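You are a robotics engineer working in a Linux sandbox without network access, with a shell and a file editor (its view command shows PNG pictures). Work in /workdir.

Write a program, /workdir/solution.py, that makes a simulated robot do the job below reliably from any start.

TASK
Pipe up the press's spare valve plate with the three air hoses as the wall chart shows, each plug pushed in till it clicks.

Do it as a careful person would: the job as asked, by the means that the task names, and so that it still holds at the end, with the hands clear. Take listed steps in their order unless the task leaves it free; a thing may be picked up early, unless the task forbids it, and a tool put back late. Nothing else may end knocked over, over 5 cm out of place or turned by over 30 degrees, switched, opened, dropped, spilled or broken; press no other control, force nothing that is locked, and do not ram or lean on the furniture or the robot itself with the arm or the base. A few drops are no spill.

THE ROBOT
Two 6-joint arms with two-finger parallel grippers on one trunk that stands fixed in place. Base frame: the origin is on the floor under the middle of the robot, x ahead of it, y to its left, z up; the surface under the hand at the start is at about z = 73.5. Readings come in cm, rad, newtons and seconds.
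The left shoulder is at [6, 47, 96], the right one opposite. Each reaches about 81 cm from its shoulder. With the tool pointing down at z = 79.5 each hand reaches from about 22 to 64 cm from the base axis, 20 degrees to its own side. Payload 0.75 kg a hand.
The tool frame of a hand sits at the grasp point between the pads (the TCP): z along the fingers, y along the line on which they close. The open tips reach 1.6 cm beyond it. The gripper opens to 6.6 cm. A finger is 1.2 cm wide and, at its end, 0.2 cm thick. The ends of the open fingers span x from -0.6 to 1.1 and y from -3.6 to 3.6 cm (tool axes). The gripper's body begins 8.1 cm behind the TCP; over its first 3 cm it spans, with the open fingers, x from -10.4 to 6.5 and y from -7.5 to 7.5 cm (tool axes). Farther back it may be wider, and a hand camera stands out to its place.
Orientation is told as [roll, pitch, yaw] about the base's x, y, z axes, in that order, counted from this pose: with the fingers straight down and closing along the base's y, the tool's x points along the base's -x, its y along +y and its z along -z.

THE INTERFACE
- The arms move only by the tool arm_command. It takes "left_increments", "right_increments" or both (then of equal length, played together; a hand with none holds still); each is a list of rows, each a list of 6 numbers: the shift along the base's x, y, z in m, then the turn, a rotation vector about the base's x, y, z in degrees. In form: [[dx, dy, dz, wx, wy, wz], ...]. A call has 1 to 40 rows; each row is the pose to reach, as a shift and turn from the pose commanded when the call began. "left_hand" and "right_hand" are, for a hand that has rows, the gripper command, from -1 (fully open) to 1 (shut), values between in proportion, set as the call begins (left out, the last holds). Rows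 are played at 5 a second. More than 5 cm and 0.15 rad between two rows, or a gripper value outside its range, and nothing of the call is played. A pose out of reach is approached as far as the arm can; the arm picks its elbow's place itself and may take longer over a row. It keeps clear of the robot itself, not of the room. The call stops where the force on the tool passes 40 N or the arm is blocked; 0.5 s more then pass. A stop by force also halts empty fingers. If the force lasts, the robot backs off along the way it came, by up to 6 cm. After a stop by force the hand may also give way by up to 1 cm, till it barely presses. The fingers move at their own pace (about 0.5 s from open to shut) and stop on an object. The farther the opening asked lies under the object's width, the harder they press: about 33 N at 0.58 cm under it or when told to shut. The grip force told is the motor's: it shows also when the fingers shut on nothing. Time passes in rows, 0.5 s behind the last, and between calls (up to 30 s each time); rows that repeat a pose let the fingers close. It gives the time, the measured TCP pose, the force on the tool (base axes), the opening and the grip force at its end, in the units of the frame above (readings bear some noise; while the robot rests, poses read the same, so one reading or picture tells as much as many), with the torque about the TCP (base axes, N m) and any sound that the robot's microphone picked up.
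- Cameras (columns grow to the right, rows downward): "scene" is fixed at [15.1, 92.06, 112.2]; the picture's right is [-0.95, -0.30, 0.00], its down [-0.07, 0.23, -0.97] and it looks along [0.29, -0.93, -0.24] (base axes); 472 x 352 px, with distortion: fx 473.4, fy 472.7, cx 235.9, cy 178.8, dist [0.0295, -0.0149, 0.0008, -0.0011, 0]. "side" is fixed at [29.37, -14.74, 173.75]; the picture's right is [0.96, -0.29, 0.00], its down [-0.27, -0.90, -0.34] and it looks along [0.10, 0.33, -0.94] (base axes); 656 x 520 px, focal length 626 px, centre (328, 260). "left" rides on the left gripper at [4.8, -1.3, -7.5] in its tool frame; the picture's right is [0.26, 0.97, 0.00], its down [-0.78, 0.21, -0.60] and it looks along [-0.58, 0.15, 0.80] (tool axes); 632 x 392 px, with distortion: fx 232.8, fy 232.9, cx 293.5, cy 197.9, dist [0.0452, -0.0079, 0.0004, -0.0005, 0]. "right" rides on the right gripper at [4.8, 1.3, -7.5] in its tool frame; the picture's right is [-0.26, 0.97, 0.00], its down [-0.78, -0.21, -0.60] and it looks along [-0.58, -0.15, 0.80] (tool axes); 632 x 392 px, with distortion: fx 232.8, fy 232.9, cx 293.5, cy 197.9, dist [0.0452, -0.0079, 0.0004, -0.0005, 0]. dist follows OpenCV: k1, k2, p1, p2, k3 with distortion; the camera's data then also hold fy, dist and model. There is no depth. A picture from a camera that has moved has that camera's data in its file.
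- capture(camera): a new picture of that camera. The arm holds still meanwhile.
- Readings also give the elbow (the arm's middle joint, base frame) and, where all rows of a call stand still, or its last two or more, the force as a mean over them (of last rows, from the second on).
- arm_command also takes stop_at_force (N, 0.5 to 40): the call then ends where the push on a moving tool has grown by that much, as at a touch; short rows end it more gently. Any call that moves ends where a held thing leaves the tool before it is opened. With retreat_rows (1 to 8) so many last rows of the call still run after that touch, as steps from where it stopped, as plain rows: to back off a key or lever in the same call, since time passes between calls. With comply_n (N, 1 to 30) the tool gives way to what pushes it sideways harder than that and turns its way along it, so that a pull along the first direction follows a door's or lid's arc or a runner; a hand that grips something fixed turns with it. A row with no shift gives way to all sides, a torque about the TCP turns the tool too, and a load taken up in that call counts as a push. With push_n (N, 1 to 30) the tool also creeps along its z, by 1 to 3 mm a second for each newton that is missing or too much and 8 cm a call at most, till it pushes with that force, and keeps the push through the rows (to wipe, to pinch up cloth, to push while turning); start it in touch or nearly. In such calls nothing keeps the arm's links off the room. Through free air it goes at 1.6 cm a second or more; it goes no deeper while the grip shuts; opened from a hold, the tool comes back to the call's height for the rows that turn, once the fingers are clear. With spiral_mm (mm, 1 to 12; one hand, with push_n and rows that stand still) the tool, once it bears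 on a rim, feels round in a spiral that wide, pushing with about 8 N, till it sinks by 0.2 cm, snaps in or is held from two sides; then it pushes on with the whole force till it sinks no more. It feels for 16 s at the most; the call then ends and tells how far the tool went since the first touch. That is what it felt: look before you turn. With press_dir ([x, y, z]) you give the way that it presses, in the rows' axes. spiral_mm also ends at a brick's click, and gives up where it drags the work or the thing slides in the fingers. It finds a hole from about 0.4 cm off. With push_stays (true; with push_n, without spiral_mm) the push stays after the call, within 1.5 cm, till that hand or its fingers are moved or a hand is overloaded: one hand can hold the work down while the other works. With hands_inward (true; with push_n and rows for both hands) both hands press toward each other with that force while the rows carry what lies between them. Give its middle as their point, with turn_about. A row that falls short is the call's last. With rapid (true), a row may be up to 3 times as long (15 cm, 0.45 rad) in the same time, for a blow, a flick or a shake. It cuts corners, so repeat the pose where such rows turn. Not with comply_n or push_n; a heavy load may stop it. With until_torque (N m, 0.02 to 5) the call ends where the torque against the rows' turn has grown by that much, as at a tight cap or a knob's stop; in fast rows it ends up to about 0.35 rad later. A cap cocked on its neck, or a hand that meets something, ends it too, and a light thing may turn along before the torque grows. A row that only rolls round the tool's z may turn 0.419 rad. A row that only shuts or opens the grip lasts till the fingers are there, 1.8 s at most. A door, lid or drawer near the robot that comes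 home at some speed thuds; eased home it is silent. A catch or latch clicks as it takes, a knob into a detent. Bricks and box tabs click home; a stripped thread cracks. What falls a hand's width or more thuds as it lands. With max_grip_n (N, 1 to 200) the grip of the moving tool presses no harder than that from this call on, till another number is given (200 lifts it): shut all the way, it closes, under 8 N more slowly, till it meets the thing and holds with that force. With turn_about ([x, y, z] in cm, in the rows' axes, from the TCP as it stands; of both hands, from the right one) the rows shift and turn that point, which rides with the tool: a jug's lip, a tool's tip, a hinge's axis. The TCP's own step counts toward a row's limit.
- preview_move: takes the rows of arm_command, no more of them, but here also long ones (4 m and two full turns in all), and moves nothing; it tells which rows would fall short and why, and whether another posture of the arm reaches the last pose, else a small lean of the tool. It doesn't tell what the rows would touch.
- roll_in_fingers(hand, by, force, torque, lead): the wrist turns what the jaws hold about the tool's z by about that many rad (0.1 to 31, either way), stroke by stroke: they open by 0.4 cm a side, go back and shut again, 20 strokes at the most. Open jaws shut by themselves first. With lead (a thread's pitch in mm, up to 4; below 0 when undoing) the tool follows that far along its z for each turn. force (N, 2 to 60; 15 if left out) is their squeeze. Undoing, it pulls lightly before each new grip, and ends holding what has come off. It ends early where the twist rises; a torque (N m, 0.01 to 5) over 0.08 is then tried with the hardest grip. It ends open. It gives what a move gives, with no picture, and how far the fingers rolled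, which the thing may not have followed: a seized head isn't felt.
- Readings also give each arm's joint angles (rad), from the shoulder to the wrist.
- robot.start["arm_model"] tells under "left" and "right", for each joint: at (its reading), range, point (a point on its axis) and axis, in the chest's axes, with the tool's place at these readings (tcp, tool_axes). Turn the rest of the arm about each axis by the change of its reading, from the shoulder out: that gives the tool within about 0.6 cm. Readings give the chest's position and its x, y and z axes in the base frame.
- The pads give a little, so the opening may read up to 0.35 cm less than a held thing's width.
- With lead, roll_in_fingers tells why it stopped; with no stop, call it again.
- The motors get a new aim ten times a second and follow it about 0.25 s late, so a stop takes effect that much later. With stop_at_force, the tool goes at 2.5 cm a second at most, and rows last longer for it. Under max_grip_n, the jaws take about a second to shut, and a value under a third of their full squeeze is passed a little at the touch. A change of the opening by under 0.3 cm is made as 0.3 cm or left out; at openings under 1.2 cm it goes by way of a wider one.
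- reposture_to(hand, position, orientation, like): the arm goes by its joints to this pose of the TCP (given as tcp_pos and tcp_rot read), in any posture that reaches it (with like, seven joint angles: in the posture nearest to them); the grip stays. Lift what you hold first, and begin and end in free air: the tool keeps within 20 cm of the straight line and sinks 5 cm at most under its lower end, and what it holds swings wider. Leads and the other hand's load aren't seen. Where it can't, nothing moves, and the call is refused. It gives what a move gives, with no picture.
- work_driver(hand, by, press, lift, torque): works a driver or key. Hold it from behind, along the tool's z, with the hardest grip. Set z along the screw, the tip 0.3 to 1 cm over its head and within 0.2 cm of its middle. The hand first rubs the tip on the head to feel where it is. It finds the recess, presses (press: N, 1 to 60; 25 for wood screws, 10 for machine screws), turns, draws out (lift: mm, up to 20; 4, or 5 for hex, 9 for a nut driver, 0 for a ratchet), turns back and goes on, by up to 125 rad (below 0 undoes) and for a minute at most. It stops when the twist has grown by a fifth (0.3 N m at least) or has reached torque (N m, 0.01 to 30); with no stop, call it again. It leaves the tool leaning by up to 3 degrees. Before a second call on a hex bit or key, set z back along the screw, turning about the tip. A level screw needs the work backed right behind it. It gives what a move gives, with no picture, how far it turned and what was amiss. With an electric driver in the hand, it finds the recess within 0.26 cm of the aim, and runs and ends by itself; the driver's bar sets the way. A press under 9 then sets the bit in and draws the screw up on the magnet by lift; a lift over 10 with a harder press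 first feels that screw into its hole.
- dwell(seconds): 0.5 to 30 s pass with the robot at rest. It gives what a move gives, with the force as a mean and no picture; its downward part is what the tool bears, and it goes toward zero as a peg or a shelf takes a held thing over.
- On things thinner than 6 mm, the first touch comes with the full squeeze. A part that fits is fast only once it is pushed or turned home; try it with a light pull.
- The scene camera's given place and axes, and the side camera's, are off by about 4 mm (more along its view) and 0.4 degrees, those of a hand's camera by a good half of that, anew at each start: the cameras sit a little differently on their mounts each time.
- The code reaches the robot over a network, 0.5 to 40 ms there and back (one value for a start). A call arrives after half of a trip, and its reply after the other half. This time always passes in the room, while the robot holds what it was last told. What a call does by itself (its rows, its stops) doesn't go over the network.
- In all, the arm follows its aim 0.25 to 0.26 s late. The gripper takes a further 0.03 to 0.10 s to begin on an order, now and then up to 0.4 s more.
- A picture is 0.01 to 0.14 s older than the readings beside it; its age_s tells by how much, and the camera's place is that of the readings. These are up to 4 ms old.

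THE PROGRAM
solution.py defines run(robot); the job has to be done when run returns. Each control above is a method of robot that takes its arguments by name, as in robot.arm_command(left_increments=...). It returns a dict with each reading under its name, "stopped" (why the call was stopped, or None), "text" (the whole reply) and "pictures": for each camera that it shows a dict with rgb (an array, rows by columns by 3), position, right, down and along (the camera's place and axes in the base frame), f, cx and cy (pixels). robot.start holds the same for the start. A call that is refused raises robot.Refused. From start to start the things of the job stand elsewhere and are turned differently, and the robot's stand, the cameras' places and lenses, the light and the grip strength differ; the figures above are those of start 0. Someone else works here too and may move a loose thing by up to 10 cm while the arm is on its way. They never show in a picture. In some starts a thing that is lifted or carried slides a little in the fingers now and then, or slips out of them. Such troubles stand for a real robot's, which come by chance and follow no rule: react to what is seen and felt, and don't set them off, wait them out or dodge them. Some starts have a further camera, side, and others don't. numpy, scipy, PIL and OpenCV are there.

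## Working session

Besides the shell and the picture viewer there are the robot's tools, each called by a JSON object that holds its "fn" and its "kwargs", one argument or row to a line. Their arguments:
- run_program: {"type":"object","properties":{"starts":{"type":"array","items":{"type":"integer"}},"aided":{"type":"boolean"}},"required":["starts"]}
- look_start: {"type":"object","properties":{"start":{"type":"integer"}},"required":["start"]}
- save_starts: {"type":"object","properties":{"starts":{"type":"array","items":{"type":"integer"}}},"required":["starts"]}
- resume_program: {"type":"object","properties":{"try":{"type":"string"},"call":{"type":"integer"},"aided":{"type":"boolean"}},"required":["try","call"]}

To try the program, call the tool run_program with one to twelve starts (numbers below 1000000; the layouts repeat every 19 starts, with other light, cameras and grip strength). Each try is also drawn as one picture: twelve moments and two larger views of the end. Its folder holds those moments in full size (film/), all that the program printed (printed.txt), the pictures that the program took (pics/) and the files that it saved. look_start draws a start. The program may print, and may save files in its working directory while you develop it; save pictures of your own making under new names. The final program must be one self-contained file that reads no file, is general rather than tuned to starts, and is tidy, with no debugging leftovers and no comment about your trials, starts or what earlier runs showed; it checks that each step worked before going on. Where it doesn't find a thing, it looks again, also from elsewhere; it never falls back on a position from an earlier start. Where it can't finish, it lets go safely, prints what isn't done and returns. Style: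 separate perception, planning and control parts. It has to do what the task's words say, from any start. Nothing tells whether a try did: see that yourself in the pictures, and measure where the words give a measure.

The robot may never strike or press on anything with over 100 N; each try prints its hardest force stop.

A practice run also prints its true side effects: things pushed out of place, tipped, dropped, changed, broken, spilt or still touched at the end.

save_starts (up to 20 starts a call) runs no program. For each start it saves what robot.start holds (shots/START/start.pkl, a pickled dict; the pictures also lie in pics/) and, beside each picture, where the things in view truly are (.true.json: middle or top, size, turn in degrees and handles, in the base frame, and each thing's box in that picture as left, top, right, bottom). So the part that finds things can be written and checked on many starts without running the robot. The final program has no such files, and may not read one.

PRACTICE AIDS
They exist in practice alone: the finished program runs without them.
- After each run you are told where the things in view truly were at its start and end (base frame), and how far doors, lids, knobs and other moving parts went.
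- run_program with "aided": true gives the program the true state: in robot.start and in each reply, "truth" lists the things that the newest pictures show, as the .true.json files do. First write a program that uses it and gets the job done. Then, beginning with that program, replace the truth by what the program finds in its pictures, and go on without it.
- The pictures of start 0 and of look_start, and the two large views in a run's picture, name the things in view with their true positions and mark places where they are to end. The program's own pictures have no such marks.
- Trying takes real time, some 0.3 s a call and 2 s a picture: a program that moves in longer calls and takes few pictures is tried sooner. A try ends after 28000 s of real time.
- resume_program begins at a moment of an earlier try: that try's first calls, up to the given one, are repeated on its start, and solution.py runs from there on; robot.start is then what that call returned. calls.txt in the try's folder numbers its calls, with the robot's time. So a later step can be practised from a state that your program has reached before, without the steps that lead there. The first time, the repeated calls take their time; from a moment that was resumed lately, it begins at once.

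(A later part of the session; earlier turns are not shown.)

```bash
cd /workdir; cat src/e_plan.py dev/debug.py dev/build.sh dev/S.py
```

```text
# ======================================================================================
# Planning
# ======================================================================================

GRIP_PLACE = -0.75  # where along a plug the pads take it
TILTS = (15, 20, 25, 30, 35, 40)
LOOK_BACK = 10.0  # how far behind its grasp the hand stops to look


def hand_points(width):
    """Points on the outside of the fingers and of the gripper's body, in the tool frame."""
    finger = [TIP_FRONT, TIP_BACK + 0.2 * Y, ROOT_BACK, ROOT_FRONT, [-1.0, 1.2, -1.0], [1.85, 2.5, -3.5],
              [-2.4, 0.6, -4.5], [-2.4, 3.0, -4.5], [1.85, 3.4, -5.5], [-2.6, 3.4, -7.0]]
    body = itertools.product(np.linspace(-10.4, 6.5, 9), np.linspace(-7.5, 7.5, 7), (-8.1, -11.1))
    return np.concatenate([on_finger(finger, -1, width), on_finger(finger, 1, width), list(body)])


def clearance(tool, width):
    """The least distance from the hand to the plate and the wall, and from its body to the table."""
    points = tool(hand_points(width))
    outside = np.maximum(LOW - points[:, None], points[:, None] - HIGH)
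    gaps = np.linalg.norm(np.maximum(outside, 0), axis=2) + np.minimum(outside.max(2), 0)
    return min(gaps.min(), WALL - 1 - points[:, 0].max(), points[20:, 2].min() - 1.5)


def grasp_pose(spot, heading, tilt):
    """The tool with its pads on both sides of a spot, and its fingertips on the table."""
    axes = tool_axes(heading, tilt)
    depth = -min((axes @ corner)[2] for corner in (TIP_FRONT, TIP_BACK))
    pads = (spot[2] - depth) * Z + level(heading) * (np.tan(np.radians(tilt)) * (depth - spot[2])
                                                    - 0.2 / np.cos(np.radians(tilt)))
    return Pose(axes, spot - pads)


def backed(tool, distance):
    return tool.moved(-distance * tool.R[:, 2])


def port_pose(port, roll, depth, lift=0.0):
    """A plug in line with a port, with its tip that deep in it."""
    return Pose(turn(np.radians(roll) * X), port_point(port) + (depth - TIP_END) * X + lift * Z)


HOME_DEPTH = TIP_END - NUT_END


def nominal_hold(tilt):
    """A plug's pose in the tool frame after a faultless grasp."""
    plug = Pose(p=RADIUS * Z)
    return grasp_pose(plug(GRIP_PLACE * X), 0, tilt).inv() @ plug


def plan_insertion(arm, port, hold):
    """The cost of bringing a plug that is held so into a port, and the best roll about its axis."""
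    def cost(roll):
        start, end = (port_pose(port, roll, *place) @ hold.inv() for place in ((-3.0, 2.5), (HOME_DEPTH, 0.0)))
        blocked = np.inf if clearance(end, 1.5) < 0.25 else 0.0
        return 0.5 * arm.strain(start) + 1.5 * arm.strain(end) + (roll / 15) ** 2 + blocked

    return min((cost(roll), roll) for roll in range(-30, 31, 5))


def pick_cost(arm, spot, heading, tilt):
    tool = grasp_pose(spot, heading, tilt)
    if min(clearance(tool, 3.3), clearance(backed(tool, 5), 3.3)) < 0.6:
        return np.inf
    return 0.6 * arm.strain(tool) + 0.3 * arm.strain(backed(tool, LOOK_BACK)) + 0.1 * arm.strain(tool.moved(6 * Z))


@dataclass
class Grasp:
    """A way to take a plug: the tool's tilt, and by how much its heading differs from the plug's."""
    cost: float
    arm: object
    tilt: float
    skew: float


def plan_direct(arms, plug, port):
    """The best grasp with which one arm can both take the plug and push it into the port."""
    options = []
    for arm, tilt in itertools.product(arms, TILTS):
        insertion = arm.insertion_cost(port, tilt) + ((tilt - 22) / 14) ** 2
        for skew in (0, -12, 12) if insertion < np.inf else ():
            cost = insertion + pick_cost(arm, plug(GRIP_PLACE * X), heading_of(plug.R[:, 0]) + skew, tilt)
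            options.append(Grasp(cost + abs(skew) / 8, arm, tilt, skew))
    best = min(options, key=lambda grasp: grasp.cost, default=None)
    return best if best and best.cost < np.inf else None


def plan_shift(arms, plug, port, pictures):
    """A grasp and a place to lay a plug down at, from where it can go straight into the port."""
    grasps = [Grasp(pick_cost(arm, plug.pose(GRIP_PLACE * X), plug.heading + skew, tilt) + abs(skew) / 30, arm, tilt, skew)
              for arm in arms for tilt in (0, 15, 30) for skew in (0, 180)]
    places = [plug_pose([x, y, RADIUS], level(heading)) for x in (-19, -15, -11) for heading in (-25, 0, 25)
              for y in plug.pose.p[1] + np.arange(-18, 19, 3)]
    options = []
    for place in places:
        cost = np.linalg.norm(place.p - plug.pose.p) / 5 + abs(wrap(heading_of(place.R[:, 0]) - plug.heading)) / 60
        cost += max(0, np.linalg.norm(place.p - port_point(port)) - 22) / 3
        cost += 15 * max(crowding(picture, place @ Pose(p=s * X), 6.0, -0.6) for picture in pictures for s in (-1.5, 0.5))
        options.append((cost, place))
    best = (np.inf, None, None)
    for cost, place in sorted(options, key=lambda option: option[0]):
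        onward = plan_direct(arms, place, port) if cost < best[0] else None
        for grasp in grasps if onward else ():
            total = cost + onward.cost + grasp.cost
            if total < best[0]:
                total += pick_cost(grasp.arm, place(GRIP_PLACE * X), heading_of(place.R[:, 0]) + grasp.skew, grasp.tilt)
                best = min(best, (total, grasp, place), key=lambda option: option[0])
    return best[1:]




# ---- development hooks
import pickle as _pk, time as _tm, traceback as _tb, builtins as _bi
np.set_printoptions(precision=2,suppress=True,linewidth=200)
_L=[]; _T=[]; _S={'last':None,'n':0,'pic':0,'phase':''}
def _note(*a): _T.append(f"[{_S['n']:3d}] "+' '.join(str(x) for x in a))
def print(*a): _note('PRINT',*a); _bi.print(f"[{_S['n']}]",*a)
class _Rec:
    def __init__(s,r): s.r=r; s.start=r.start; s.Refused=r.Refused; _S['last']=r.start
    def __getattr__(s,k):
        f=getattr(s.r,k)
        def g(**kw):
            _S['n']+=1; out=f(**kw)
            if k=='arm_command': _S['last']=out
            if out.get('stopped') or out.get('heard'): _note('   >>',out.get('stopped'),out.get('heard'))
            return out
        return g
def _truth(hand):
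    T=[t for t in _S['last'].get('truth') or [] if t['name']==f'{hand.colour} hose plug']
    if not T: return None
    p=np.array(_S['last'][hand.arm.name+'_tcp_pos']); t=min(T,key=lambda t:np.linalg.norm(t['centre']-p)); c=np.array(t['centre']); c[2]=(c[2]+np.mean(t['foot_top_z']))/2
    return np.r_[c-_S['off'],wrap(t['yaw']+90),t['tilt']-90]
def _state(hand):
    a=hand.arm; o=f'tcp {a.pose.p} F {a.force} w {a.width}'
    if hand.hold is not None:
        P=a.pose@hand.hold; e=np.r_[P.p,heading_of(P.R[:,0]),np.degrees(np.arcsin(P.R[2,0]))]; o=f'plug {e} F {a.force.round(1)} w {a.width}'; t=_truth(hand)
        if t is not None: o+=f' true {t}'
    return o
def _wrap(cls,name,after=None,before=None):
    f=getattr(cls,name)
    def g(s,*a,**k):
        if before: before(s,*a,**k)
        r=f(s,*a,**k)
        if after: after(s,r,*a,**k)
        return r
    setattr(cls,name,g)
def _job(s,r,*a):
    p=s.to_work.inv().p; _S['off']=np.array([round((p[0]-.7)/5)*5+.78,round((p[1]+1)/5)*5-1,73.5]); _S['job']=s; _note('plate',p)
_wrap(Job,'__init__',_job)
def _look(s,r,*a,**k):
    _L.append(dict(kind='look',n=_S['n'],arm=s.name,cam=(r.camera.R,r.camera.p),mount=(s.mount.R,s.mount.p),width=s.width,fit=s.fit and (s.fit.change,s.fit.agreeing,s.fit.share),truth=_S['last'].get('truth'),off=_S['off'],hold=len(a)>1 and a[1] is not None and (a[1].R,a[1].p),colour=_S['job'].hands[s].colour,seated=[(p.R,p.p) for p in (a[0] if a else [])]))
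    if not s.fit: _note('   no plate fit')
_wrap(Arm,'look',_look)
def _cmd0(s,aims,**k): _S['pre']=(s.joints.copy(),s.lag.copy(),s.force.copy())
def _cmd(s,r,aims,**k):
    h=_S['job'].hands[s]; _L.append(dict(kind='cmd',n=_S['n'],arm=s.name,pre=_S['pre'],aim=aims[-1],joints=s.joints.copy(),force=s.force.copy(),phase=_S['phase'],heard=s.heard,J=s.calibration.jacobian(s.joints),tcp=s.pose.p,truth=_truth(h) if h.colour else None))
_wrap(Arm,'command',_cmd,_cmd0)
_wrap(Arm,'press',lambda s,r,*a:_note('    press',_state(_S['job'].hands[s]),s.heard))
_wrap(Job,'survey',lambda s,r,*a,**k:_note('survey',[(p.colour,p.pose.p[:2].round(1).tolist(),round(p.heading),round(float(p.sureness),2)) for p in r[0]]))
_wrap(Hand,'pick',lambda s,r,*a,**k:_note('  picked',_state(s)),lambda s,p,g,*a,**k:_note('PICK',p.colour,p.pose.p,round(p.heading),g.arm.name,'tilt',g.tilt,'skew',g.skew,'cost %.1f'%g.cost))
_wrap(Hand,'sight',lambda s,r,*a:_note('   sight',r.pose.p,'%.0f'%r.heading,'sure %.2f'%r.sureness,'tcp',s.arm.pose.p,'crowd %.2f'%crowding(r.picture,r.pose@Pose(p=GRIP_PLACE*X),3.4,1.5)))
_wrap(Arm,'grip',lambda s,r,o:_note('   grip',o,'tcp',s.pose.p,'F',s.force,'w',s.width))
_wrap(Hand,'check_hold',lambda s,r,*a:_note('   hold',s.hold.p,'%.1f'%np.degrees(np.arctan2(s.hold.R[2,0],-s.hold.R[0,0])),_state(s),s.arm.fit and s.arm.fit.agreeing))
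def _ph(n): return lambda s,*a,**k:_S.update(phase=n)
_wrap(Hand,'insert',None,lambda s,p:_note('INSERT',p,plan_insertion(s.arm,p,s.hold)))
_wrap(Hand,'enter',lambda s,r,*a:_note('   enter',r,_state(s)),_ph('enter'))
_wrap(Hand,'push_home',lambda s,r,*a:(_note('   home',r),_S.update(phase='')),_ph('push'))
_wrap(Hand,'put_down',None,lambda s,p=None:_note('PUT',p and (p.p,round(heading_of(p.R[:,0])))))
_run=run
def run(robot):
    t=_tm.process_time()
    try: _run(_Rec(robot))
    except Exception: print(_tb.format_exc()[-900:])
    _note('cpu',_tm.process_time()-t)
    open('notes.txt','w').write('\n'.join(_T)+'\n'); _pk.dump(_L,open('log.pkl','wb'))
#!/bin/bash
cd /workdir; cat src/[a-z]_*.py > solution.py
[ "$1" = final ] || cat dev/debug.py >> solution.py
python -m py_compile solution.py
import glob,pickle,json,time
for _f in sorted(glob.glob('/workdir/src/[a-z]_*.py')): exec(compile(open(_f).read(),_f,'exec'))
np.set_printoptions(precision=2,suppress=True,linewidth=180)
def load(i): return pickle.load(open(f'/workdir/shots/{i}/start.pkl','rb'))
def truth(i):
    out={}
    for c in('side','scene','left','right'):
        for t in json.load(open(f'/workdir/shots/{i}/pics/000_{c}.true.json'))['things']:
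            if 'plug' in t['name']: out[tuple(t['centre'])]=t
    return list(out.values())
def tplate(p): return np.array([round((p[0]-.7)/5)*5+.78,round((p[1]+1)/5)*5-1,73.5])
def show(P,s=1): return cv2.resize(np.clip(P.rgb[:,:,::-1],0,255).astype(np.uint8),None,fx=s,fy=s,interpolation=cv2.INTER_CUBIC)
def dots(im,uv,s=1,col=(0,255,0),r=1):
    for u in uv: cv2.circle(im,tuple(np.rint((u+.5)*s-.5).astype(int).tolist()),r,col,-1)
    return im
def grid(ims,cols):
    h=max(i.shape[0] for i in ims); w=max(i.shape[1] for i in ims); rows=-(-len(ims)//cols); W=np.zeros((rows*h,cols*w,3),np.uint8)
    for k,i in enumerate(ims): W[k//cols*h:k//cols*h+i.shape[0],k%cols*w:k%cols*w+i.shape[1]]=i
    return W
```

```bash
cd /workdir; cat src/b_image.py src/c_plate.py
```

```text
# ======================================================================================
# Perception: pictures and edge fitting
# ======================================================================================

LIGHT, BRASS, RED, BLUE = range(4)
CHANNEL = {"red": RED, "blue": BLUE, "yellow": BRASS}


def ramp(values, low, high):
    return np.clip((values - low) / (high - low), 0.0, 1.0)


def white_balanced(rgb):
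    """Evens out the brightness and takes out the colour cast, going by the greyish pixels."""
    pixels = cv2.blur(rgb, (5, 5))[::4, ::4].reshape(-1, 3)
    gain = exposure = np.full(3, np.clip(170 / (np.percentile(pixels.mean(1), 90) + 1), 0.8, 3.0))
    for saturation in (0.35, 0.2):
        top, bottom = (pixels * gain).max(1), (pixels * gain).min(1)
        grey = pixels[(top > 70) & (pixels.max(1) < 245) & (top - bottom < saturation * top)]
        if len(grey) > 200:
            gain = exposure * np.median(grey.mean(1, keepdims=True) / grey, axis=0)
    return (rgb * gain).astype(np.float32)


class Picture:
    """An image with its lens. `camera` is the best known pose of the camera; `hidden` marks the fingers."""

    def __init__(self, data):
        self.rgb = white_balanced(np.asarray(data["rgb"], np.float32)[:, :, :3])
        self.height, self.width = self.rgb.shape[:2]
        self.focal = np.array([data["f"], data.get("fy") or data["f"]], float)
        self.centre = np.array([data["cx"], data["cy"]], float)
        self.dist = np.zeros(5) if data.get("dist") is None else np.array(data["dist"], float)
        u, _, vt = np.linalg.svd(np.array([data["right"], data["down"], data["along"]], float).T)
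        self.reported = self.camera = Pose(u @ vt, data["position"])
        self.hidden = np.zeros((self.height, self.width), bool)
        red, green, blue = cv2.split(cv2.GaussianBlur(self.rgb, (0, 0), 0.6))
        self.channels = np.stack([0.3 * red + 0.59 * green + 0.11 * blue, 0.6 * red + 0.4 * green - blue,
                                  red - green, blue - red])
        span = np.abs(red - blue) + 1
        self.paint = {
            "red": ramp((red - green) / (red + green + 30), 0.17, 0.37) * ramp((red - green) / span, 0.5, 0.7),
            "blue": ramp((blue - red) / (blue + red + 30), 0.17, 0.37) * ramp((blue - green) / span, 0.25, 0.4),
            "yellow": ramp((np.minimum(red, green) - blue) / (green + blue + 30), 0.15, 0.4)
            * ramp((green - blue) / span, 0.3, 0.5)}

    def project(self, points):
        """Pixels of points given in the camera's axes; far off the picture if out of view."""
        points = np.asarray(points, float)
        depth = np.maximum(points[..., 2], 1e-3)
        x, y = np.clip(points[..., 0] / depth, -2.2, 2.2), np.clip(points[..., 1] / depth, -2.2, 2.2)
        k1, k2, p1, p2, k3 = self.dist
        r2 = np.minimum(x * x + y * y, 4.0)
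        radial = 1 + r2 * (k1 + r2 * (k2 + r2 * k3))
        xd = x * radial + 2 * p1 * x * y + p2 * (r2 + 2 * x * x)
        yd = y * radial + p1 * (r2 + 2 * y * y) + 2 * p2 * x * y
        return np.stack([xd, yd], -1) * self.focal + self.centre

    def pixels(self, points):
        """Pixels of points of the room."""
        return self.project(self.camera.inv()(points))

    def on_level(self, pixels, height):
        """Where the rays through pixels meet a level plane; far away if they miss it."""
        matrix = np.array([[self.focal[0], 0, self.centre[0]], [0, self.focal[1], self.centre[1]], [0, 0, 1]])
        flat = cv2.undistortPoints(np.asarray(pixels, float).reshape(-1, 1, 2), matrix, self.dist).reshape(-1, 2)
        rays = np.c_[flat, np.ones(len(flat))] @ self.camera.R.T
        return self.camera.p + rays * (height - self.camera.p[2]) / np.minimum(rays[:, 2:], -1e-3)

    def lookup(self, image, pixels):
        """Nearest-pixel values of an image of this picture's size."""
        u = np.clip(np.rint(pixels[..., 0]).astype(int), 0, self.width - 1)
        v = np.clip(np.rint(pixels[..., 1]).astype(int), 0, self.height - 1)
        return image[v, u]

    def shows(self, pixels, border=3):
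        u, v = pixels[..., 0], pixels[..., 1]
        inside = (u >= border) & (u < self.width - 1 - border) & (v >= border) & (v < self.height - 1 - border)
        return inside & ~self.lookup(self.hidden, pixels)


def sample(image, pixels):
    return ndimage.map_coordinates(image, [pixels[..., 1], pixels[..., 0]], order=1, mode="nearest")


def grown(mask, size):
    return cv2.dilate(mask.astype(np.uint8), np.ones((size, size))) > 0


@dataclass
class Edges:
    """Points on a model's edges: the image is `sign` brighter in `channel` against `outward`."""
    point: np.ndarray
    tangent: np.ndarray
    outward: np.ndarray
    channel: np.ndarray
    sign: np.ndarray
    sigma: np.ndarray

    @staticmethod
    def at(points, tangent, outward, channel, sign, sigma):
        count = len(points)
        vectors = [np.broadcast_to(v, (count, 3)) for v in (points, tangent, outward)]
        return Edges(*vectors, *(np.full(count, v) for v in (channel, sign, sigma)))

    @staticmethod
    def line(start, end, count, outward, channel, sign, sigma):
        start, end = np.asarray(start, float), np.asarray(end, float)
        points = start + np.outer((np.arange(count) + 1) / (count + 1), end - start)
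        return Edges.at(points, unit(end - start), outward, channel, sign, sigma)

    @staticmethod
    def join(parts):
        return Edges(*(np.concatenate(column) for column in zip(*(vars(part).values() for part in parts))))

    def __getitem__(self, keep):
        return Edges(*(column[keep] for column in vars(self).values()))

    def in_picture(self, picture, to_camera):
        """Pixels of the points, and the outward unit normals of the edges there."""
        pixels = picture.project(to_camera(self.point))
        along = unit(picture.project(to_camera(self.point + 0.02 * self.tangent)) - pixels)
        normals = np.c_[-along[:, 1], along[:, 0]]
        out = picture.project(to_camera(self.point + 0.02 * self.outward)) - pixels
        return pixels, normals * np.where(np.sum(out * normals, 1) < 0, -1.0, 1.0)[:, None]


def find_edges(picture, edges, pixels, normals, reach):
    """Looks along each normal for the step that the model expects. Gives offsets (px) and a found flag."""
    steps = np.arange(-reach - 1.5, reach + 1.51, 0.5)
    along = np.c_[-normals[:, 1], normals[:, 0]]
    spots = pixels[:, None, None] + steps[None, :, None, None] * normals[:, None, None] \
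        + np.array([-1.0, 0.0, 1.0])[None, None, :, None] * along[:, None, None]
    profile = np.zeros(spots.shape[:2])
    for index, image in enumerate(picture.channels):
        mine = edges.channel == index
        profile[mine] = sample(image, spots[mine]).mean(2)
    slope = (profile[:, :-4] - profile[:, 4:]) * edges.sign[:, None]
    steps = steps[2:-2]
    middle = slope[:, 1:-1]
    peaks = (middle >= slope[:, :-2]) & (middle >= slope[:, 2:]) & (middle > 5.0)
    merit = peaks * np.sqrt(np.maximum(middle, 0)) * np.exp(-0.7 * (steps[1:-1] / reach) ** 2)
    best, rows = merit.argmax(1) + 1, np.arange(len(pixels))
    before, top, after = (slope[rows, best + k] for k in (-1, 0, 1))
    fraction = np.clip(0.5 * (before - after) / np.minimum(before - 2 * top + after, -1e-6), -1, 1)
    return steps[best] + 0.5 * fraction, merit.max(1) > 0


@dataclass
class Fit:
    """A fitted change of pose (shift, turn), and how many of the edge points in view agree with it."""
    change: np.ndarray
    covariance: np.ndarray
    agreeing: int
    share: float


def fit_edges(picture, to_camera, model, prior, reaches, guess=np.zeros(6), covered=None):
    """Fits the change of pose for which model(eye), placed by to_camera(change), lies on the picture's edges.

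    `prior` is the change's covariance. Blur shifts edges a little, so each channel has a bias of its own.
    """
    x = np.r_[guess, np.zeros(len(picture.channels))]
    information = np.linalg.inv(block_diag(prior, 0.3 ** 2 * np.eye(len(picture.channels))))
    for reach in reaches:
        placed = to_camera(x[:6])
        edges = model(placed.inv().p)
        pixels, normals = edges.in_picture(picture, placed)
        seen = picture.shows(pixels) & (covered is None or ~picture.lookup(covered, pixels))
        offsets, found = find_edges(picture, edges, pixels, normals, reach)
        keep = seen & found
        edges, targets, normals = edges[keep], (pixels + offsets[:, None] * normals)[keep], normals[keep]

        def misses(x):
            across = np.sum((picture.project(to_camera(x[:6])(edges.point)) - targets) * normals, 1)
            return (across + x[6 + edges.channel] * edges.sign) / edges.sigma

        for _ in range(4):
            miss = misses(x)
            jacobian = np.stack([(misses(x + 1e-4 * e) - miss) / 1e-4 for e in np.eye(len(x))], 1)
            weighted = jacobian / (1 + (miss / max(1.5, reach / 1.5)) ** 2)[:, None]
            hessian = weighted.T @ jacobian + information
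            x = x - np.linalg.solve(hessian, weighted.T @ miss + information @ x)
    agreeing = int(np.sum(np.abs(misses(x)) < 2))
    return Fit(x[:6], np.linalg.inv(hessian)[:6, :6], agreeing, agreeing / max(seen.sum(), 1))


def spread(shift, degrees):
    """A covariance of shift and turn from standard deviations."""
    return np.diag(np.square(np.r_[np.broadcast_to(shift, 3), np.radians(np.broadcast_to(degrees, 3))]))


def edge_support(picture, edges, pixels, normals, blur):
    """For each of many placings of a model (pixels: placing, point), how well it lies on edges."""
    smooth = [cv2.GaussianBlur(image, (0, 0), blur) for image in picture.channels[:BRASS + 1]]
    slopes = np.stack([np.stack(np.gradient(image)[::-1], -1) for image in smooth], 2)
    slopes /= np.linalg.norm(slopes, axis=-1, keepdims=True) + 3
    scores = []
    for batch in pixels:
        found = picture.lookup(slopes, batch)[:, np.arange(len(normals)), edges.channel]
        fall = np.maximum(0, -np.sum(found * normals, -1) * edges.sign)
        scores.append(np.mean(picture.shows(batch) * fall ** 2, 1))
    return np.concatenate(scores)


# ======================================================================================
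# Perception: the valve plate and the wall chart
# ======================================================================================
# The work frame stands on the table under the middle of the port faces, x into the ports, z up.

PORTS = {"OUT": 22.0, "P": 12.0, "A": 7.0, "B": 2.0, "CAP": -8.0, "ROD": -18.0}
PORT_FACE, PORT_HEIGHT, WALL = -0.08, 4.45, 8.6

# Corners, brightness (none where the body is no plain box) and edge radius of each body on the plate.
BODIES = [((-1.19, -26.9, 0.0), (9.19, 26.9, 0.86), 55, 0.08),
          ((0.0, 19.52, 0.86), (4.88, 24.47, 7.95), 30, 0.2),
          ((0.0, -0.69, 0.86), (3.48, 14.69, 7.95), 145, 0.2),
          ((0.0, -10.18, 0.86), (4.91, -5.82, 7.95), 145, 0.2),
          ((0.0, -20.18, 0.86), (4.91, -15.82, 7.95), 145, 0.2),
          ((0.27, 3.6, 7.95), (3.33, 10.4, 10.9), None, 0.0),
          ((0.3, -18.0, 1.2), (4.6, -8.0, 7.2), None, 0.0),
          ((0.6, 20.2, 7.95), (4.2, 23.8, 13.0), None, 0.0),
          ((1.5, -25.0, 3.0), (4.0, -18.0, 5.5), None, 0.0)]
LOW, HIGH = (np.array([body[k] for body in BODIES]) for k in (0, 1))
BRIGHTNESS = np.array([body[2] or np.nan for body in BODIES] + [165, 95])


def port_point(port):
    return np.array([PORT_FACE, PORTS[port], PORT_HEIGHT])


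def ring(count):
    """Unit vectors round the x axis, beginning at the top."""
    angles = np.arange(count) * 2 * np.pi / count
    return np.c_[np.zeros(count), np.sin(angles), np.cos(angles)]


@cache
def port_edges():
    """The brass hexagon, the bore and the label of each port."""
    parts = []
    for port in PORTS:
        centre = port_point(port)
        for a, b in zip(ring(6), np.roll(ring(6), 1, 0)):
            parts.append(Edges.line(centre + 0.922 * a, centre + 0.922 * b, 3, unit(a + b), BRASS, 1, 0.4))
        parts.append(Edges.at(centre + 0.3 * ring(8), np.cross(X, ring(8)), ring(8), LIGHT, -1, 0.4))
        label, half_width, half_height = centre + 2.2 * Z, 1.72 * Y, 0.825 * Z
        for side in (-1, 1):
            for out, along, count in ((side * half_width, half_height, 4), (side * half_height, half_width, 7)):
                parts.append(Edges.line(label + out - along, label + out + along, count, unit(out), LIGHT, 1, 0.4))
    return Edges.join(parts)


def body_seen(eye, points):
    """The index of the body that each line of sight meets first; after the bodies come table and wall."""
    rays = unit(points - eye) + 1e-9
    a, b = (LOW - eye) / rays[:, None], (HIGH - eye) / rays[:, None]
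    enter, leave = np.minimum(a, b).max(2), np.maximum(a, b).min(2)
    ranges = np.c_[np.where(enter < leave, enter, -1), -eye[2] / rays[:, 2], (WALL - eye[0]) / rays[:, 0]]
    return np.where(ranges > 0, ranges, np.inf).argmin(1)


def plate_edges(eye):
    """The plate's edges that show with some contrast from the eye."""
    parts, owners = [], []
    for index, (_, _, brightness, radius) in enumerate(BODIES):
        low, high = LOW[index], HIGH[index]
        for (along, i, j), upper in itertools.product([(0, 1, 2), (1, 2, 0), (2, 0, 1)], np.ndindex(2, 2)):
            faces_eye = [eye[k] > high[k] if up else eye[k] < low[k] for k, up in zip((i, j), upper)]
            if brightness and faces_eye[0] != faces_eye[1]:
                corner, direction = np.zeros(3), np.eye(3)[along]
                corner[[i, j]] = 2 * np.array(upper) - 1
                middle = (low + high) / 2 + corner * ((high - low) / 2 - radius)
                outward = unit(np.cross(direction, middle - eye))
                outward *= np.sign(outward @ corner)
                middle, half = middle + radius * outward, direction * (high - low) / 2
                count = max(1, int((high - low)[along] / 0.6))
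                parts.append(Edges.line(middle - half, middle + half, count, outward, LIGHT, 1, 0.7))
                owners += [index] * count
    outlines, ports = Edges.join(parts), port_edges()
    step = (0.1 + 0.004 * np.linalg.norm(outlines.point - eye, axis=1))[:, None] * outlines.outward
    inner, outer = body_seen(eye, outlines.point - step), body_seen(eye, outlines.point + step)
    contrast = np.nan_to_num(BRIGHTNESS[inner] - BRIGHTNESS[outer])
    outlines.sign = np.sign(contrast)
    too_fine = (ports.sign < 0) & (np.linalg.norm(ports.point - eye, axis=1) > 26)
    return Edges.join([outlines[(inner == owners) & (np.abs(contrast) > 24)], ports[~too_fine & (eye[0] < -1)]])


def hose_cover(picture):
    """Pixels that a red or blue hose covers."""
    return grown(np.maximum(picture.paint["red"], picture.paint["blue"]) > 0.9, 7)


def find_plate(picture, table_height):
    """Searches a picture of a fixed camera for the plate. Gives its pose in the base frame, and the fit."""
    edges = plate_edges(picture.reported.p - [52.0, 10.0, table_height])
    edges = edges[edges.channel == LIGHT][::2]
    _, normals = edges.in_picture(picture, picture.reported.inv() @ Pose(p=[52.0, 10.0, table_height]))
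    places = np.array([[x, y, table_height] for x in np.arange(38, 66, 0.6) for y in np.arange(-12, 32, 0.6)])
    turns = [turn(Z * angle) for angle in np.radians(np.arange(-12, 13, 2))]
    pixels = (picture.pixels(edges.point @ R.T + places[:, None]) for R in turns)
    which, where = divmod(edge_support(picture, edges, pixels, normals, 1.2).argmax(), len(places))
    plate = Pose(turns[which], places[where])
    fit = fit_edges(picture, lambda x: picture.reported.inv() @ plate.moved(x[:3], x[3:]), plate_edges,
                    spread([2, 2, 0.7], [0.4, 0.4, 2]), (5, 3, 2, 2), covered=hose_cover(picture))
    return plate.moved(fit.change[:3], fit.change[3:]), fit


def locate_camera(picture, holder, mount, prior, covered):
    """Fits the change of the holder's pose with which the camera on it sees the plate as pictured."""
    def to_camera(change):
        return (holder.moved(change[:3], change[3:]) @ mount).inv()

    camera = holder @ mount
    fit = fit_edges(picture, to_camera, plate_edges, prior, (6, 4, 2, 2), covered=covered)
    sway = min(3 * np.sqrt(np.diag(prior)[3:].max()), 0.12)
    if fit.share < 0.6 or sway > 0.05:
        edges = plate_edges(camera.p)
        pixels, normals = edges.in_picture(picture, camera.inv())
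        seen = picture.shows(pixels, -20)
        if seen.sum() > 20:
            steps = np.arange(-sway, sway, 2.5 / picture.focal[0])
            spins = np.array(list(itertools.product(steps, steps, np.linspace(-sway, sway, 7) / 2))) @ camera.R.T
            pixels = (picture.project(np.array([(edges.point[seen] - camera.p) @ turn(w) @ camera.R for w in batch]))
                      for batch in np.array_split(spins, 7))
            spin = spins[edge_support(picture, edges[seen], pixels, normals[seen], 1.5).argmax()]
            guess = np.r_[np.cross(spin, holder.p - camera.p), spin]
            other = fit_edges(picture, to_camera, plate_edges, prior, (8, 5, 3, 2, 2), guess, covered)
            fit = max(fit, other, key=lambda f: f.agreeing)
    return fit if fit.agreeing >= 25 and fit.share >= 0.4 else None
```

```bash
cd /workdir; cat src/d_plug.py; sed -n 1,60p runs/010_start3/notes.txt
```

```text
# ======================================================================================
# Perception: fingers, plugs and hoses
# ======================================================================================
# A plug's frame sits in its middle, x towards its tip. Measures are (place along x, radius).

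REAR, SHOULDER, RIM = (-2.48, 0.47), (-1.85, 0.75), (0.35, 0.75)
RADIUS, NUT_END, TIP_END = 0.75, 1.1, 2.55

# Corners of a finger in the tool frame, y counted from its pad.
TIP_FRONT, TIP_BACK = np.array([-0.16, 0.0, 1.54]), np.array([0.83, 0.04, 1.65])
ROOT_FRONT, ROOT_BACK = np.array([-1.8, 0.46, -3.0]), np.array([1.33, 1.32, -1.0])


def on_finger(points, side, width):
    return (np.asarray(points, float) + width / 2 * Y) * [1, side, 1]


def fit_mount(picture, mount, width):
    """Corrects a hand camera's place on the tool by the outlines of the fingers."""
    lines = [(TIP_FRONT, ROOT_FRONT, 14, -Y - 0.3 * X), (TIP_FRONT, TIP_BACK, 5, Z - Y),
             (TIP_BACK, ROOT_BACK, 12, X + Z)]
    edges = Edges.join([Edges.line(*on_finger([a, b], side, width), count, out * [1, side, 1], LIGHT, -1, 0.5)
                        for a, b, count, out in lines for side in (-1, 1)])
    return fit_edges(picture, lambda x: mount.moved(x[:3], x[3:]).inv(), lambda eye: edges,
                     spread([0.2, 0.2, 0.25], 0.25), (12, 8, 4, 2))


def finger_mask(picture, mount, width, sides=(-1, 1)):
    root = TIP_FRONT + 1.9 * (ROOT_FRONT - TIP_FRONT)
    outlines = [[TIP_BACK, TIP_FRONT, root, [1, 6, -6.5], TIP_BACK + 2.4 * (ROOT_BACK - TIP_BACK)],
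                [[1.85, 0.6, -3.5], [1.85, 8, -3.5], [1, 8, -7], root]]
    mask = np.zeros((picture.height, picture.width), np.uint8)
    for outline, side in itertools.product(outlines, sides):
        corners = on_finger(outline, side, width)
        border = np.linspace(corners, np.roll(corners, -1, 0), 8, axis=1).reshape(-1, 3)
        cv2.fillPoly(mask, [np.rint(picture.project(mount.inv()(border))).astype(np.int32)], 1)
    return grown(mask, 7)


def plug_pose(centre, axis):
    axis = unit(axis)
    left = unit(np.cross(Z, axis))
    return Pose(np.c_[axis, left, np.cross(axis, left)], centre)


def plug_edges(colour, eye):
    """The outline of a plug's coloured sleeve as seen from the eye, in the plug's frame."""
    radial, channel = ring(48), CHANNEL[colour]
    taper = unit([SHOULDER[1] - REAR[1], SHOULDER[0] - REAR[0]])
    surfaces = [-X + 0 * radial, taper[1] * radial - taper[0] * X, radial]
    parts = []
    for k, (place, radius) in enumerate((REAR, SHOULDER, RIM)):
        points = place * X + radius * radial
        facing = [np.sum(unit(eye - points) * normal, 1) for normal in surfaces]
        if k < 2:
            keep = (facing[k] * facing[k + 1] < 0) & ((np.abs(radial @ unit(np.cross(X, eye))) * radius > 0.5)
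                                                      | (eye[0] > place))
            outward = surfaces[k] + surfaces[k + 1]
        else:
            keep, outward = facing[2] > 0.05, radial + X
        parts.append(Edges.at(points, np.cross(X, radial), outward, channel, 1, 0.5)[keep])
    towards = unit(eye * [0, 1, 1])
    for (start, end), normal, count in (((REAR, SHOULDER), taper, 3), ((SHOULDER, RIM), (0.0, 1.0), 10)):
        lean = (end[1] + normal[0] / normal[1] * (eye[0] - end[0])) / np.linalg.norm(eye[1:])
        for side in (-1, 1) if abs(lean) < 0.9 else ():
            out = lean * towards + side * np.sqrt(1 - lean ** 2) * np.cross(X, towards)
            parts.append(Edges.line(start[0] * X + start[1] * out, end[0] * X + end[1] * out, count, out,
                                    channel, 1, 0.5))
    return Edges.join(parts)


# Spots (along, sideways, towards the eye) about a plug: on the sleeve, beside it, before it, on and beside the hose.
ON_SLEEVE = [(s, k, 0.2) for s in (-1.8, -1.2, -0.6, 0.0) for k in (-0.48, 0.0, 0.48)]
BESIDE = [(s, k, 0.0) for s in (-1.7, -0.9, -0.1) for k in (-1.05, 1.05)]
BEFORE = [(s, k, 0.75) for s in (1.6, 2.3) for k in (-0.45, 0.0, 0.45)]
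ON_NUT = [(0.75, k, 0.6) for k in (-0.25, 0.0, 0.25)]
ON_HOSE = [(s, k, 0.0) for s in (-2.9, -3.7) for k in (-0.3, 0.0, 0.3)]
BESIDE_HOSE = [(-2.8, k, -0.3) for k in (-0.75, 0.75)]


def plug_likeness(picture, colour, centres, axes):
    """How much the picture looks like a plug at each place and direction, from 0 to 1."""
    sideways = unit(np.cross(axes, picture.camera.p - centres))
    frames = np.stack([axes, sideways, np.cross(sideways, axes)], 1)

    def paint(spots, name=colour):
        pixels = picture.pixels(centres[:, None] + np.array(spots) @ frames)
        return np.where(picture.shows(pixels, 0), picture.lookup(picture.paint[name], pixels), 0.4)

    nut = paint(ON_NUT, "yellow") * (1 if colour == "yellow" else 1 - paint(ON_NUT))
    hose = paint(ON_HOSE).reshape(-1, 2, 3).max(2)
    parts = [paint(ON_SLEEVE), 1 - paint(BESIDE), 1 - paint(BEFORE), nut, hose, 1 - paint(BESIDE_HOSE)]
    return np.prod([1 - weight * (1 - part.mean(1)) for part, weight in zip(parts, (1, 0.8, 0.7, 0.3, 0.4, 0.3))], 0)


def fit_plug(picture, colour, pose, prior, guess=np.zeros(6)):
    """Fits a plug's outline. The prior is given in the axes of the plug."""
    def placed(change):
        return pose @ Pose(turn(change[3:]), change[:3])

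    scale = picture.focal[0] / np.linalg.norm(pose.p - picture.camera.p)
    reaches = [max(2.0, round(scale * size)) for size in (0.3, 0.2, 0.1, 0.07)]
    fit = fit_edges(picture, lambda x: picture.camera.inv() @ placed(x), lambda eye: plug_edges(colour, eye),
                    prior, reaches, guess)
    return placed(fit.change), fit


@dataclass
class Sighting:
    """A loose plug: how sure the sight is (0 to 1), and how fine (pixels a centimetre)."""
    colour: str
    pose: Pose
    sureness: float
    scale: float
    picture: Picture

    @property
    def heading(self):
        return heading_of(self.pose.R[:, 0])

    @property
    def sleeve(self):
        return self.pose(-0.8 * X)


def find_plugs(picture, colour):
    """The plugs of one colour that lie on the table before the plate, the surest first."""
    thickness = cv2.distanceTransform((picture.paint[colour] > 0.5).astype(np.uint8), cv2.DIST_L2, 5)
    rows, columns = np.nonzero((thickness >= 1.9) & (thickness >= 0.85 * ndimage.maximum_filter(thickness, 5)))
    if not len(rows):
        return []
    spots = picture.on_level(np.c_[columns, rows], RADIUS)
    radii = thickness[rows, columns] * np.linalg.norm(spots - picture.camera.p, axis=1) / picture.focal[0]
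    spots = spots[(radii > 0.5) & (radii < 2.0) & (spots[:, 0] > -36) & (spots[:, 0] < 0) & (np.abs(spots[:, 1]) < 48)]
    spots = spots[np.unique(np.rint(spots / 0.2), axis=0, return_index=True)[1]][-2000:]
    directions = np.array([level(heading) for heading in range(0, 360, 10)])
    axes = np.tile(directions, (len(spots), 1))
    centres = np.repeat(spots, len(directions), 0) + 0.8 * axes
    scores = plug_likeness(picture, colour, centres, axes)
    found = []
    for _ in range(5):
        if scores.max(initial=0) < 0.3:
            break
        best = scores.argmax()
        pose, fit = fit_plug(picture, colour, plug_pose(centres[best], axes[best]),
                             spread([0.5, 0.5, 0.12], [0.01, 4, 8]))
        likeness = max(scores[best], plug_likeness(picture, colour, pose.p[None], pose.R[None, :, 0])[0])
        scale = picture.focal[0] / np.linalg.norm(pose.p - picture.camera.p)
        found.append(Sighting(colour, pose, likeness * np.sqrt(fit.share), scale, picture))
        scores[np.linalg.norm(centres - 0.8 * axes - centres[best] + 0.8 * axes[best], axis=1) < 1.2] = 0
    return distinct(found, lambda plug: plug.sureness, 1.4)


def distinct(sightings, merit, gap):
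    """Of sightings whose sleeves are closer than the gap, only the best; the best comes first."""
    kept = []
    for plug in sorted(sightings, key=merit, reverse=True):
        if all(np.linalg.norm(plug.sleeve - other.sleeve) > gap for other in kept):
            kept.append(plug)
    return kept


def find_held(picture, colour, expected):
    """The pose of the plug between the fingers, which may have slid or swung in them; None if none shows."""
    prior = spread([0.6, 0.04, 0.6], [0.01, 10, 1.5])
    changes = np.array([[along, 0, up, 0, swing, 0] for along in np.arange(-1.8, 1.9, 0.2)
                        for up in np.arange(-0.8, 1.3, 0.2) for swing in np.radians(np.arange(-30, 31, 5))])
    axes = np.c_[np.cos(changes[:, 4]), np.zeros(len(changes)), -np.sin(changes[:, 4])] @ expected.R.T
    scores = plug_likeness(picture, colour, expected(changes[:, :3]), axes)
    scores *= np.exp(-0.01 * np.sum(changes ** 2 / np.diag(prior), 1))
    fits = [fit_plug(picture, colour, expected, prior, guess) for guess in (np.zeros(6), changes[scores.argmax()])]
    pose, fit = max(fits, key=lambda result: result[1].agreeing)
    return pose if fit.agreeing >= 22 and fit.share >= 0.55 else None


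def plug_cover(picture, poses):
    """Pixels that plugs at these poses cover."""
    mask = np.zeros((picture.height, picture.width), np.uint8)
    hull = np.concatenate([place * X + radius * ring(10) for place, radius in
                           ((-4.0, 0.6), (SHOULDER[0], 0.85), (NUT_END, 0.85), (TIP_END, 0.35))])
    for pose in poses:
        if np.all(picture.camera.inv()(pose(hull))[:, 2] > 1):
            cv2.fillConvexPoly(mask, cv2.convexHull(np.rint(picture.pixels(pose(hull))).astype(np.int32)), 1)
    return grown(mask, 5)


def crowding(picture, spot, opening, thickness):
    """The share of the fingers' way about a spot (a pose on a plug or hose) that hoses or plugs take up."""
    across = np.arange(thickness / 2 + 0.3, opening / 2 + 0.55, 0.15)
    points = np.array([[along, side * y, 0] for along in np.arange(-0.8, 0.81, 0.2) for y in across for side in (-1, 1)])
    pixels = picture.pixels(spot(points) * [1, 1, 0] + 0.45 * Z)
    paint = np.max([picture.lookup(image, pixels) for image in picture.paint.values()], 0)
    return float(np.mean(picture.shows(pixels) * ramp(paint, 0.5, 0.9)))


[  0] plate [55.98 19.04 73.94]
[  4] survey [('red', [-10.4, -5.5], -9, 0.98), ('red', [-8.1, 5.3], -9, 0.99), ('blue', [-19.7, 11.4], 7, 0.93), ('blue', [-19.1, -0.6], 1, 0.58), ('yellow', [-20.2, -10.3], 37, 0.72), ('yellow', [-13.7, -19.2], 43, 0.38)]
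[  5] PICK red [-10.39  -5.47   0.74] -9 left tilt 20 skew 0 cost 0.0
[  7]    sight [-10.37  -5.45   0.71] -12 sure 1.00 tcp [-15.43  -4.32  10.15] crowd 0.00
[  9]    sight [-10.39  -5.44   0.71] -12 sure 1.00 tcp [-13.17  -4.85   6.51] crowd 0.00
[ 11]    sight [-10.37  -5.43   0.69] -12 sure 0.99 tcp [-12.11  -4.98   3.95] crowd 0.00
[ 13]    grip 0.0 tcp [-11.25  -5.42   1.78] F [-4.79  4.11  3.8 ] w 1.35
[ 15]    hold [-0.61 -0.    1.38] 20.6 plug [-10.32  -5.42   2.72 -12.77  -0.79] F [ 2.5 -2.3 -5.8] w 1.35 true [-10.48  -5.5    2.8  -12.     0.  ] 76
[ 15]   picked plug [-10.32  -5.42   2.72 -12.77  -0.79] F [ 2.5 -2.3 -5.8] w 1.35 true [-10.48  -5.5    2.8  -12.     0.  ]
[ 15] INSERT P (np.float64(0.004595362732678848), 0)
[ 18]    hold [-0.61 -0.    1.37] 20.8 plug [-6.98 11.64  7.7   0.06  0.73] F [ 8.3 -4.2 -3.4] w 1.35 true [-7.08 11.6   7.82  0.    1.  ] 121
[ 20]    hold [-0.62  0.    1.38] 20.8 plug [-5.51 12.13  5.33  0.4   0.21] F [-7.3  2.3  2.9] w 1.35 true [-5.58 12.1   5.5   0.    1.  ] 101
[ 22]    hold [-0.61  0.    1.38] 20.8 plug [-4.19 11.83  4.39  0.13  0.02] F [-8.6  3.8  1.4] w 1.35 true [-4.28 11.8   4.53  0.    1.  ] 110
[ 24]    hold [-0.6   0.    1.38] 21.1 plug [-3.73 11.99  4.46 -0.1  -0.32] F [-9.2  3.4  0.9] w 1.35 true [-3.78 12.    4.6   0.    0.  ] 109
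[ 26]    hold [-0.6   0.    1.37] 20.8 plug [-3.21 12.07  4.42 -0.23  0.11] F [-8.9  3.   1.4] w 1.35 true [-3.28 12.1   4.6   0.    1.  ] 113
[ 28]    enter True plug [-2.23 12.04  4.33 -0.07 -0.24] F [-7.8  3.1  2.2] w 1.35 true [-2.28 12.    4.5   0.    1.  ]
[ 29]     press plug [-2.16 12.06  4.33 -0.39 -0.17] F [-10.1   0.1   0.4] w 1.35 true [-2.28 12.    4.5   0.    1.  ] 
[ 30]     press plug [-2.11 12.05  4.33 -0.39  0.01] F [-12.   -0.1  -1.6] w 1.35 true [-2.18 12.    4.5   0.    1.  ] 
[ 31]     press plug [-2.04 12.06  4.32 -0.75  0.08] F [-18.1   0.4  -2.3] w 1.35 true [-2.08 12.    4.5  -1.    1.  ] 
[ 32]     press plug [-1.71 12.1   4.5  -0.73  0.33] F [-19.7  -0.7  -2.4] w 1.35 true [-1.78 12.1   4.6  -1.   -2.  ] 
[ 33]     press plug [-1.67 12.11  4.51 -0.87  0.36] F [-21.5  -1.5  -1.9] w 1.35 true [-1.78 12.1   4.6  -1.   -3.  ] 
[ 34]     press plug [-1.6  12.12  4.52 -0.97  0.56] F [-21.2  -3.1   1.3] w 1.35 true [-1.78 12.1   4.62 -1.   -3.  ] 
[ 35]     press plug [-1.56 12.06  4.53 -1.16  0.76] F [-26.3  -2.4   0.3] w 1.35 true [-1.68 12.    4.62 -1.   -3.  ] 
[ 36]     press plug [-1.46 12.08  4.58 -1.34  0.69] F [-34.3   1.7  -1.4] w 1.35 true [-1.68 12.    4.62 -1.   -4.  ] 
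[ 37]     press plug [-1.41 12.07  4.58 -1.25  0.73] F [-23.5  -3.8   0.6] w 1.32 true [-1.68 12.    4.62  0.   -4.  ] 
[ 38]     press plug [-1.39 12.06  4.58 -1.27  0.72] F [-31.9  -0.3  -3. ] w 1.32 true [-1.68 12.    4.62  0.   -4.  ] 
[ 39]     press plug [-1.32 12.08  4.59 -1.36  0.87] F [-25.2  -1.2   0.5] w 1.32 true [-1.68 12.    4.62  0.   -4.  ] 
[ 40]     press plug [-1.14 12.05  4.66 -1.62  1.14] F [-25.3  -2.5  -1. ] w 1.3 true [-1.68 12.    4.68  0.   -4.  ] 
[ 41]     press plug [-1.07 12.04  4.68 -1.39  1.36] F [-26.1  -1.6  -1.3] w 1.27 true [-1.68 12.    4.68  1.   -4.  ] 
[ 42]     press plug [-1.04 12.03  4.68 -1.42  1.35] F [-28.7  -2.   -1.9] w 1.27 true [-1.58 12.    4.68  1.   -5.  ] 
[ 43]     press plug [-1.02 12.04  4.68 -1.27  1.35] F [-28.1  -2.1  -2.4] w 1.27 true [-1.58 12.    4.68  1.   -5.  ] 
[ 44]    >> stopped in row 5 (left hand): the force on the tool passed its limit at 40 N (the readings are from after the stop); the commanded pose is now the measured one None
[ 44]     press plug [-1.05 12.06  4.7  -1.36  1.23] F [-2.6  1.2  4.5] w 1.27 true [-1.58 12.    4.62  1.   -4.  ] 
[ 44]    home False
[ 48]    hold [-0.09  0.03  1.48] 25.0 plug [-6.6  11.95  5.53  1.02 -3.83] F [ 9.4 -3.9 -4.7] w 1.27 true [-6.78 11.9   5.72  3.   -5.  ] 101
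[ 50]    hold [-0.09  0.03  1.47] 25.5 plug [-5.24 12.05  5.32 -0.33 -0.29] F [-0.7 -0.3  4.2] w 1.27 true [-5.38 12.    5.5   0.   -1.  ] 127
[ 52]    hold [-0.08  0.02  1.46] 25.4 plug [-4.34 11.99  4.41 -0.02  0.15] F [-7.6  2.4  2.5] w 1.27 true [-4.48 12.    4.6   0.   -1.  ] 123
[ 54]    hold [-0.06  0.02  1.43] 25.7 plug [-3.73 11.96  4.4   0.01  0.01] F [-8.1  3.9  1.4] w 1.27 true [-3.88 11.9   4.53  0.    0.  ] 123
[ 56]    hold [-0.05  0.01  1.41] 25.9 plug [-3.34 12.04  4.46  0.01 -0.43] F [-9.9  2.8  2.1] w 1.27 true [-3.48 12.    4.6   0.   -1.  ] 131
[ 58]    enter True plug [-2.3  11.97  4.31  0.1  -0.45] F [-13.1   3.6   5.1] w 1.27 true [-2.38 12.    4.43  0.    0.  ]
[ 59]     press plug [-2.08 12.03  4.37 -0.29 -0.26] F [-11.9   1.1   1.1] w 1.27 true [-2.18 12.    4.5   0.    0.  ] 
[ 60]     press plug [-2.03 12.07  4.37 -0.65 -0.18] F [-12.8  -1.   -0.5] w 1.27 true [-2.08 12.    4.53 -1.    0.  ] 
[ 61]     press plug [-1.75 12.09  4.4  -1.05  0.29] F [-14.9  -1.2  -4.9] w 1.27 true [-1.88 12.1   4.5  -1.   -1.  ] 
[ 62]     press plug [-1.62 12.1   4.37 -0.78  0.45] F [-12.3  -3.5  -2. ] w 1.27 true [-1.68 12.1   4.5  -1.   -1.  ] 
[ 63]     press plug [-1.61 12.11  4.38 -0.9   0.32] F [-22.7   0.9  -4. ] w 1.27 true [-1.68 12.1   4.5  -1.   -1.  ] 
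[ 64]     press plug [-1.5  12.09  4.38 -0.81  0.53] F [-18.9  -3.3  -1.8] w 1.27 true [-1.68 12.1   4.5  -1.   -1.  ] 
[ 65]     press plug [-1.49 12.1   4.37 -1.31  0.4 ] F [-26.2  -0.1  -4.1] w 1.27 true [-1.58 12.1   4.5  -2.   -1.  ] 
[ 66]     press plug [-1.32 12.11  4.39 -1.09  0.62] F [-25.1  -2.3  -5.7] w 1.27 true [-1.48 12.1   4.53 -1.   -1.  ] 
[ 67]    >> None snap
[ 67]     press plug [-1.07 12.1   4.39 -1.38  0.99] F [-22.4  -3.1  -5.8] w 1.27 true [-1.18 12.1   4.53 -2.   -1.  ] snap
[ 67]    home True
[ 69]    grip 2.8 tcp [-1.7  12.04  5.7 ] F [-4.1   0.61  0.9 ] w 2.77
[ 74] survey [('red', [-10.0, 26.4], 34, 0.77), ('blue', [-24.1, 19.3], 57, 0.95), ('blue', [-15.7, 16.5], 71, 0.78), ('yellow', [-20.2, -10.3], 37, 0.93), ('yellow', [-13.3, -18.9], 35, 0.47)]
[ 75] PICK blue [-24.09  19.3    0.73] 57 left tilt 20 skew 0 cost 0.0
[ 77]    no plate fit
[ 77]    sight [-24.14  19.14   0.72] 56 sure 1.00 tcp [-26.62  15.8   11.15] crowd 0.00
[ 79]    no plate fit
[ 79]    sight [-24.16  19.12   0.7 ] 56 sure 1.00 tcp [-25.78  17.1    6.51] crowd 0.00
[ 81]    no plate fit
[ 81]    sight [-24.15  19.09   0.66] 56 sure 0.98 tcp [-25.2   17.68   3.83] crowd 0.00
```

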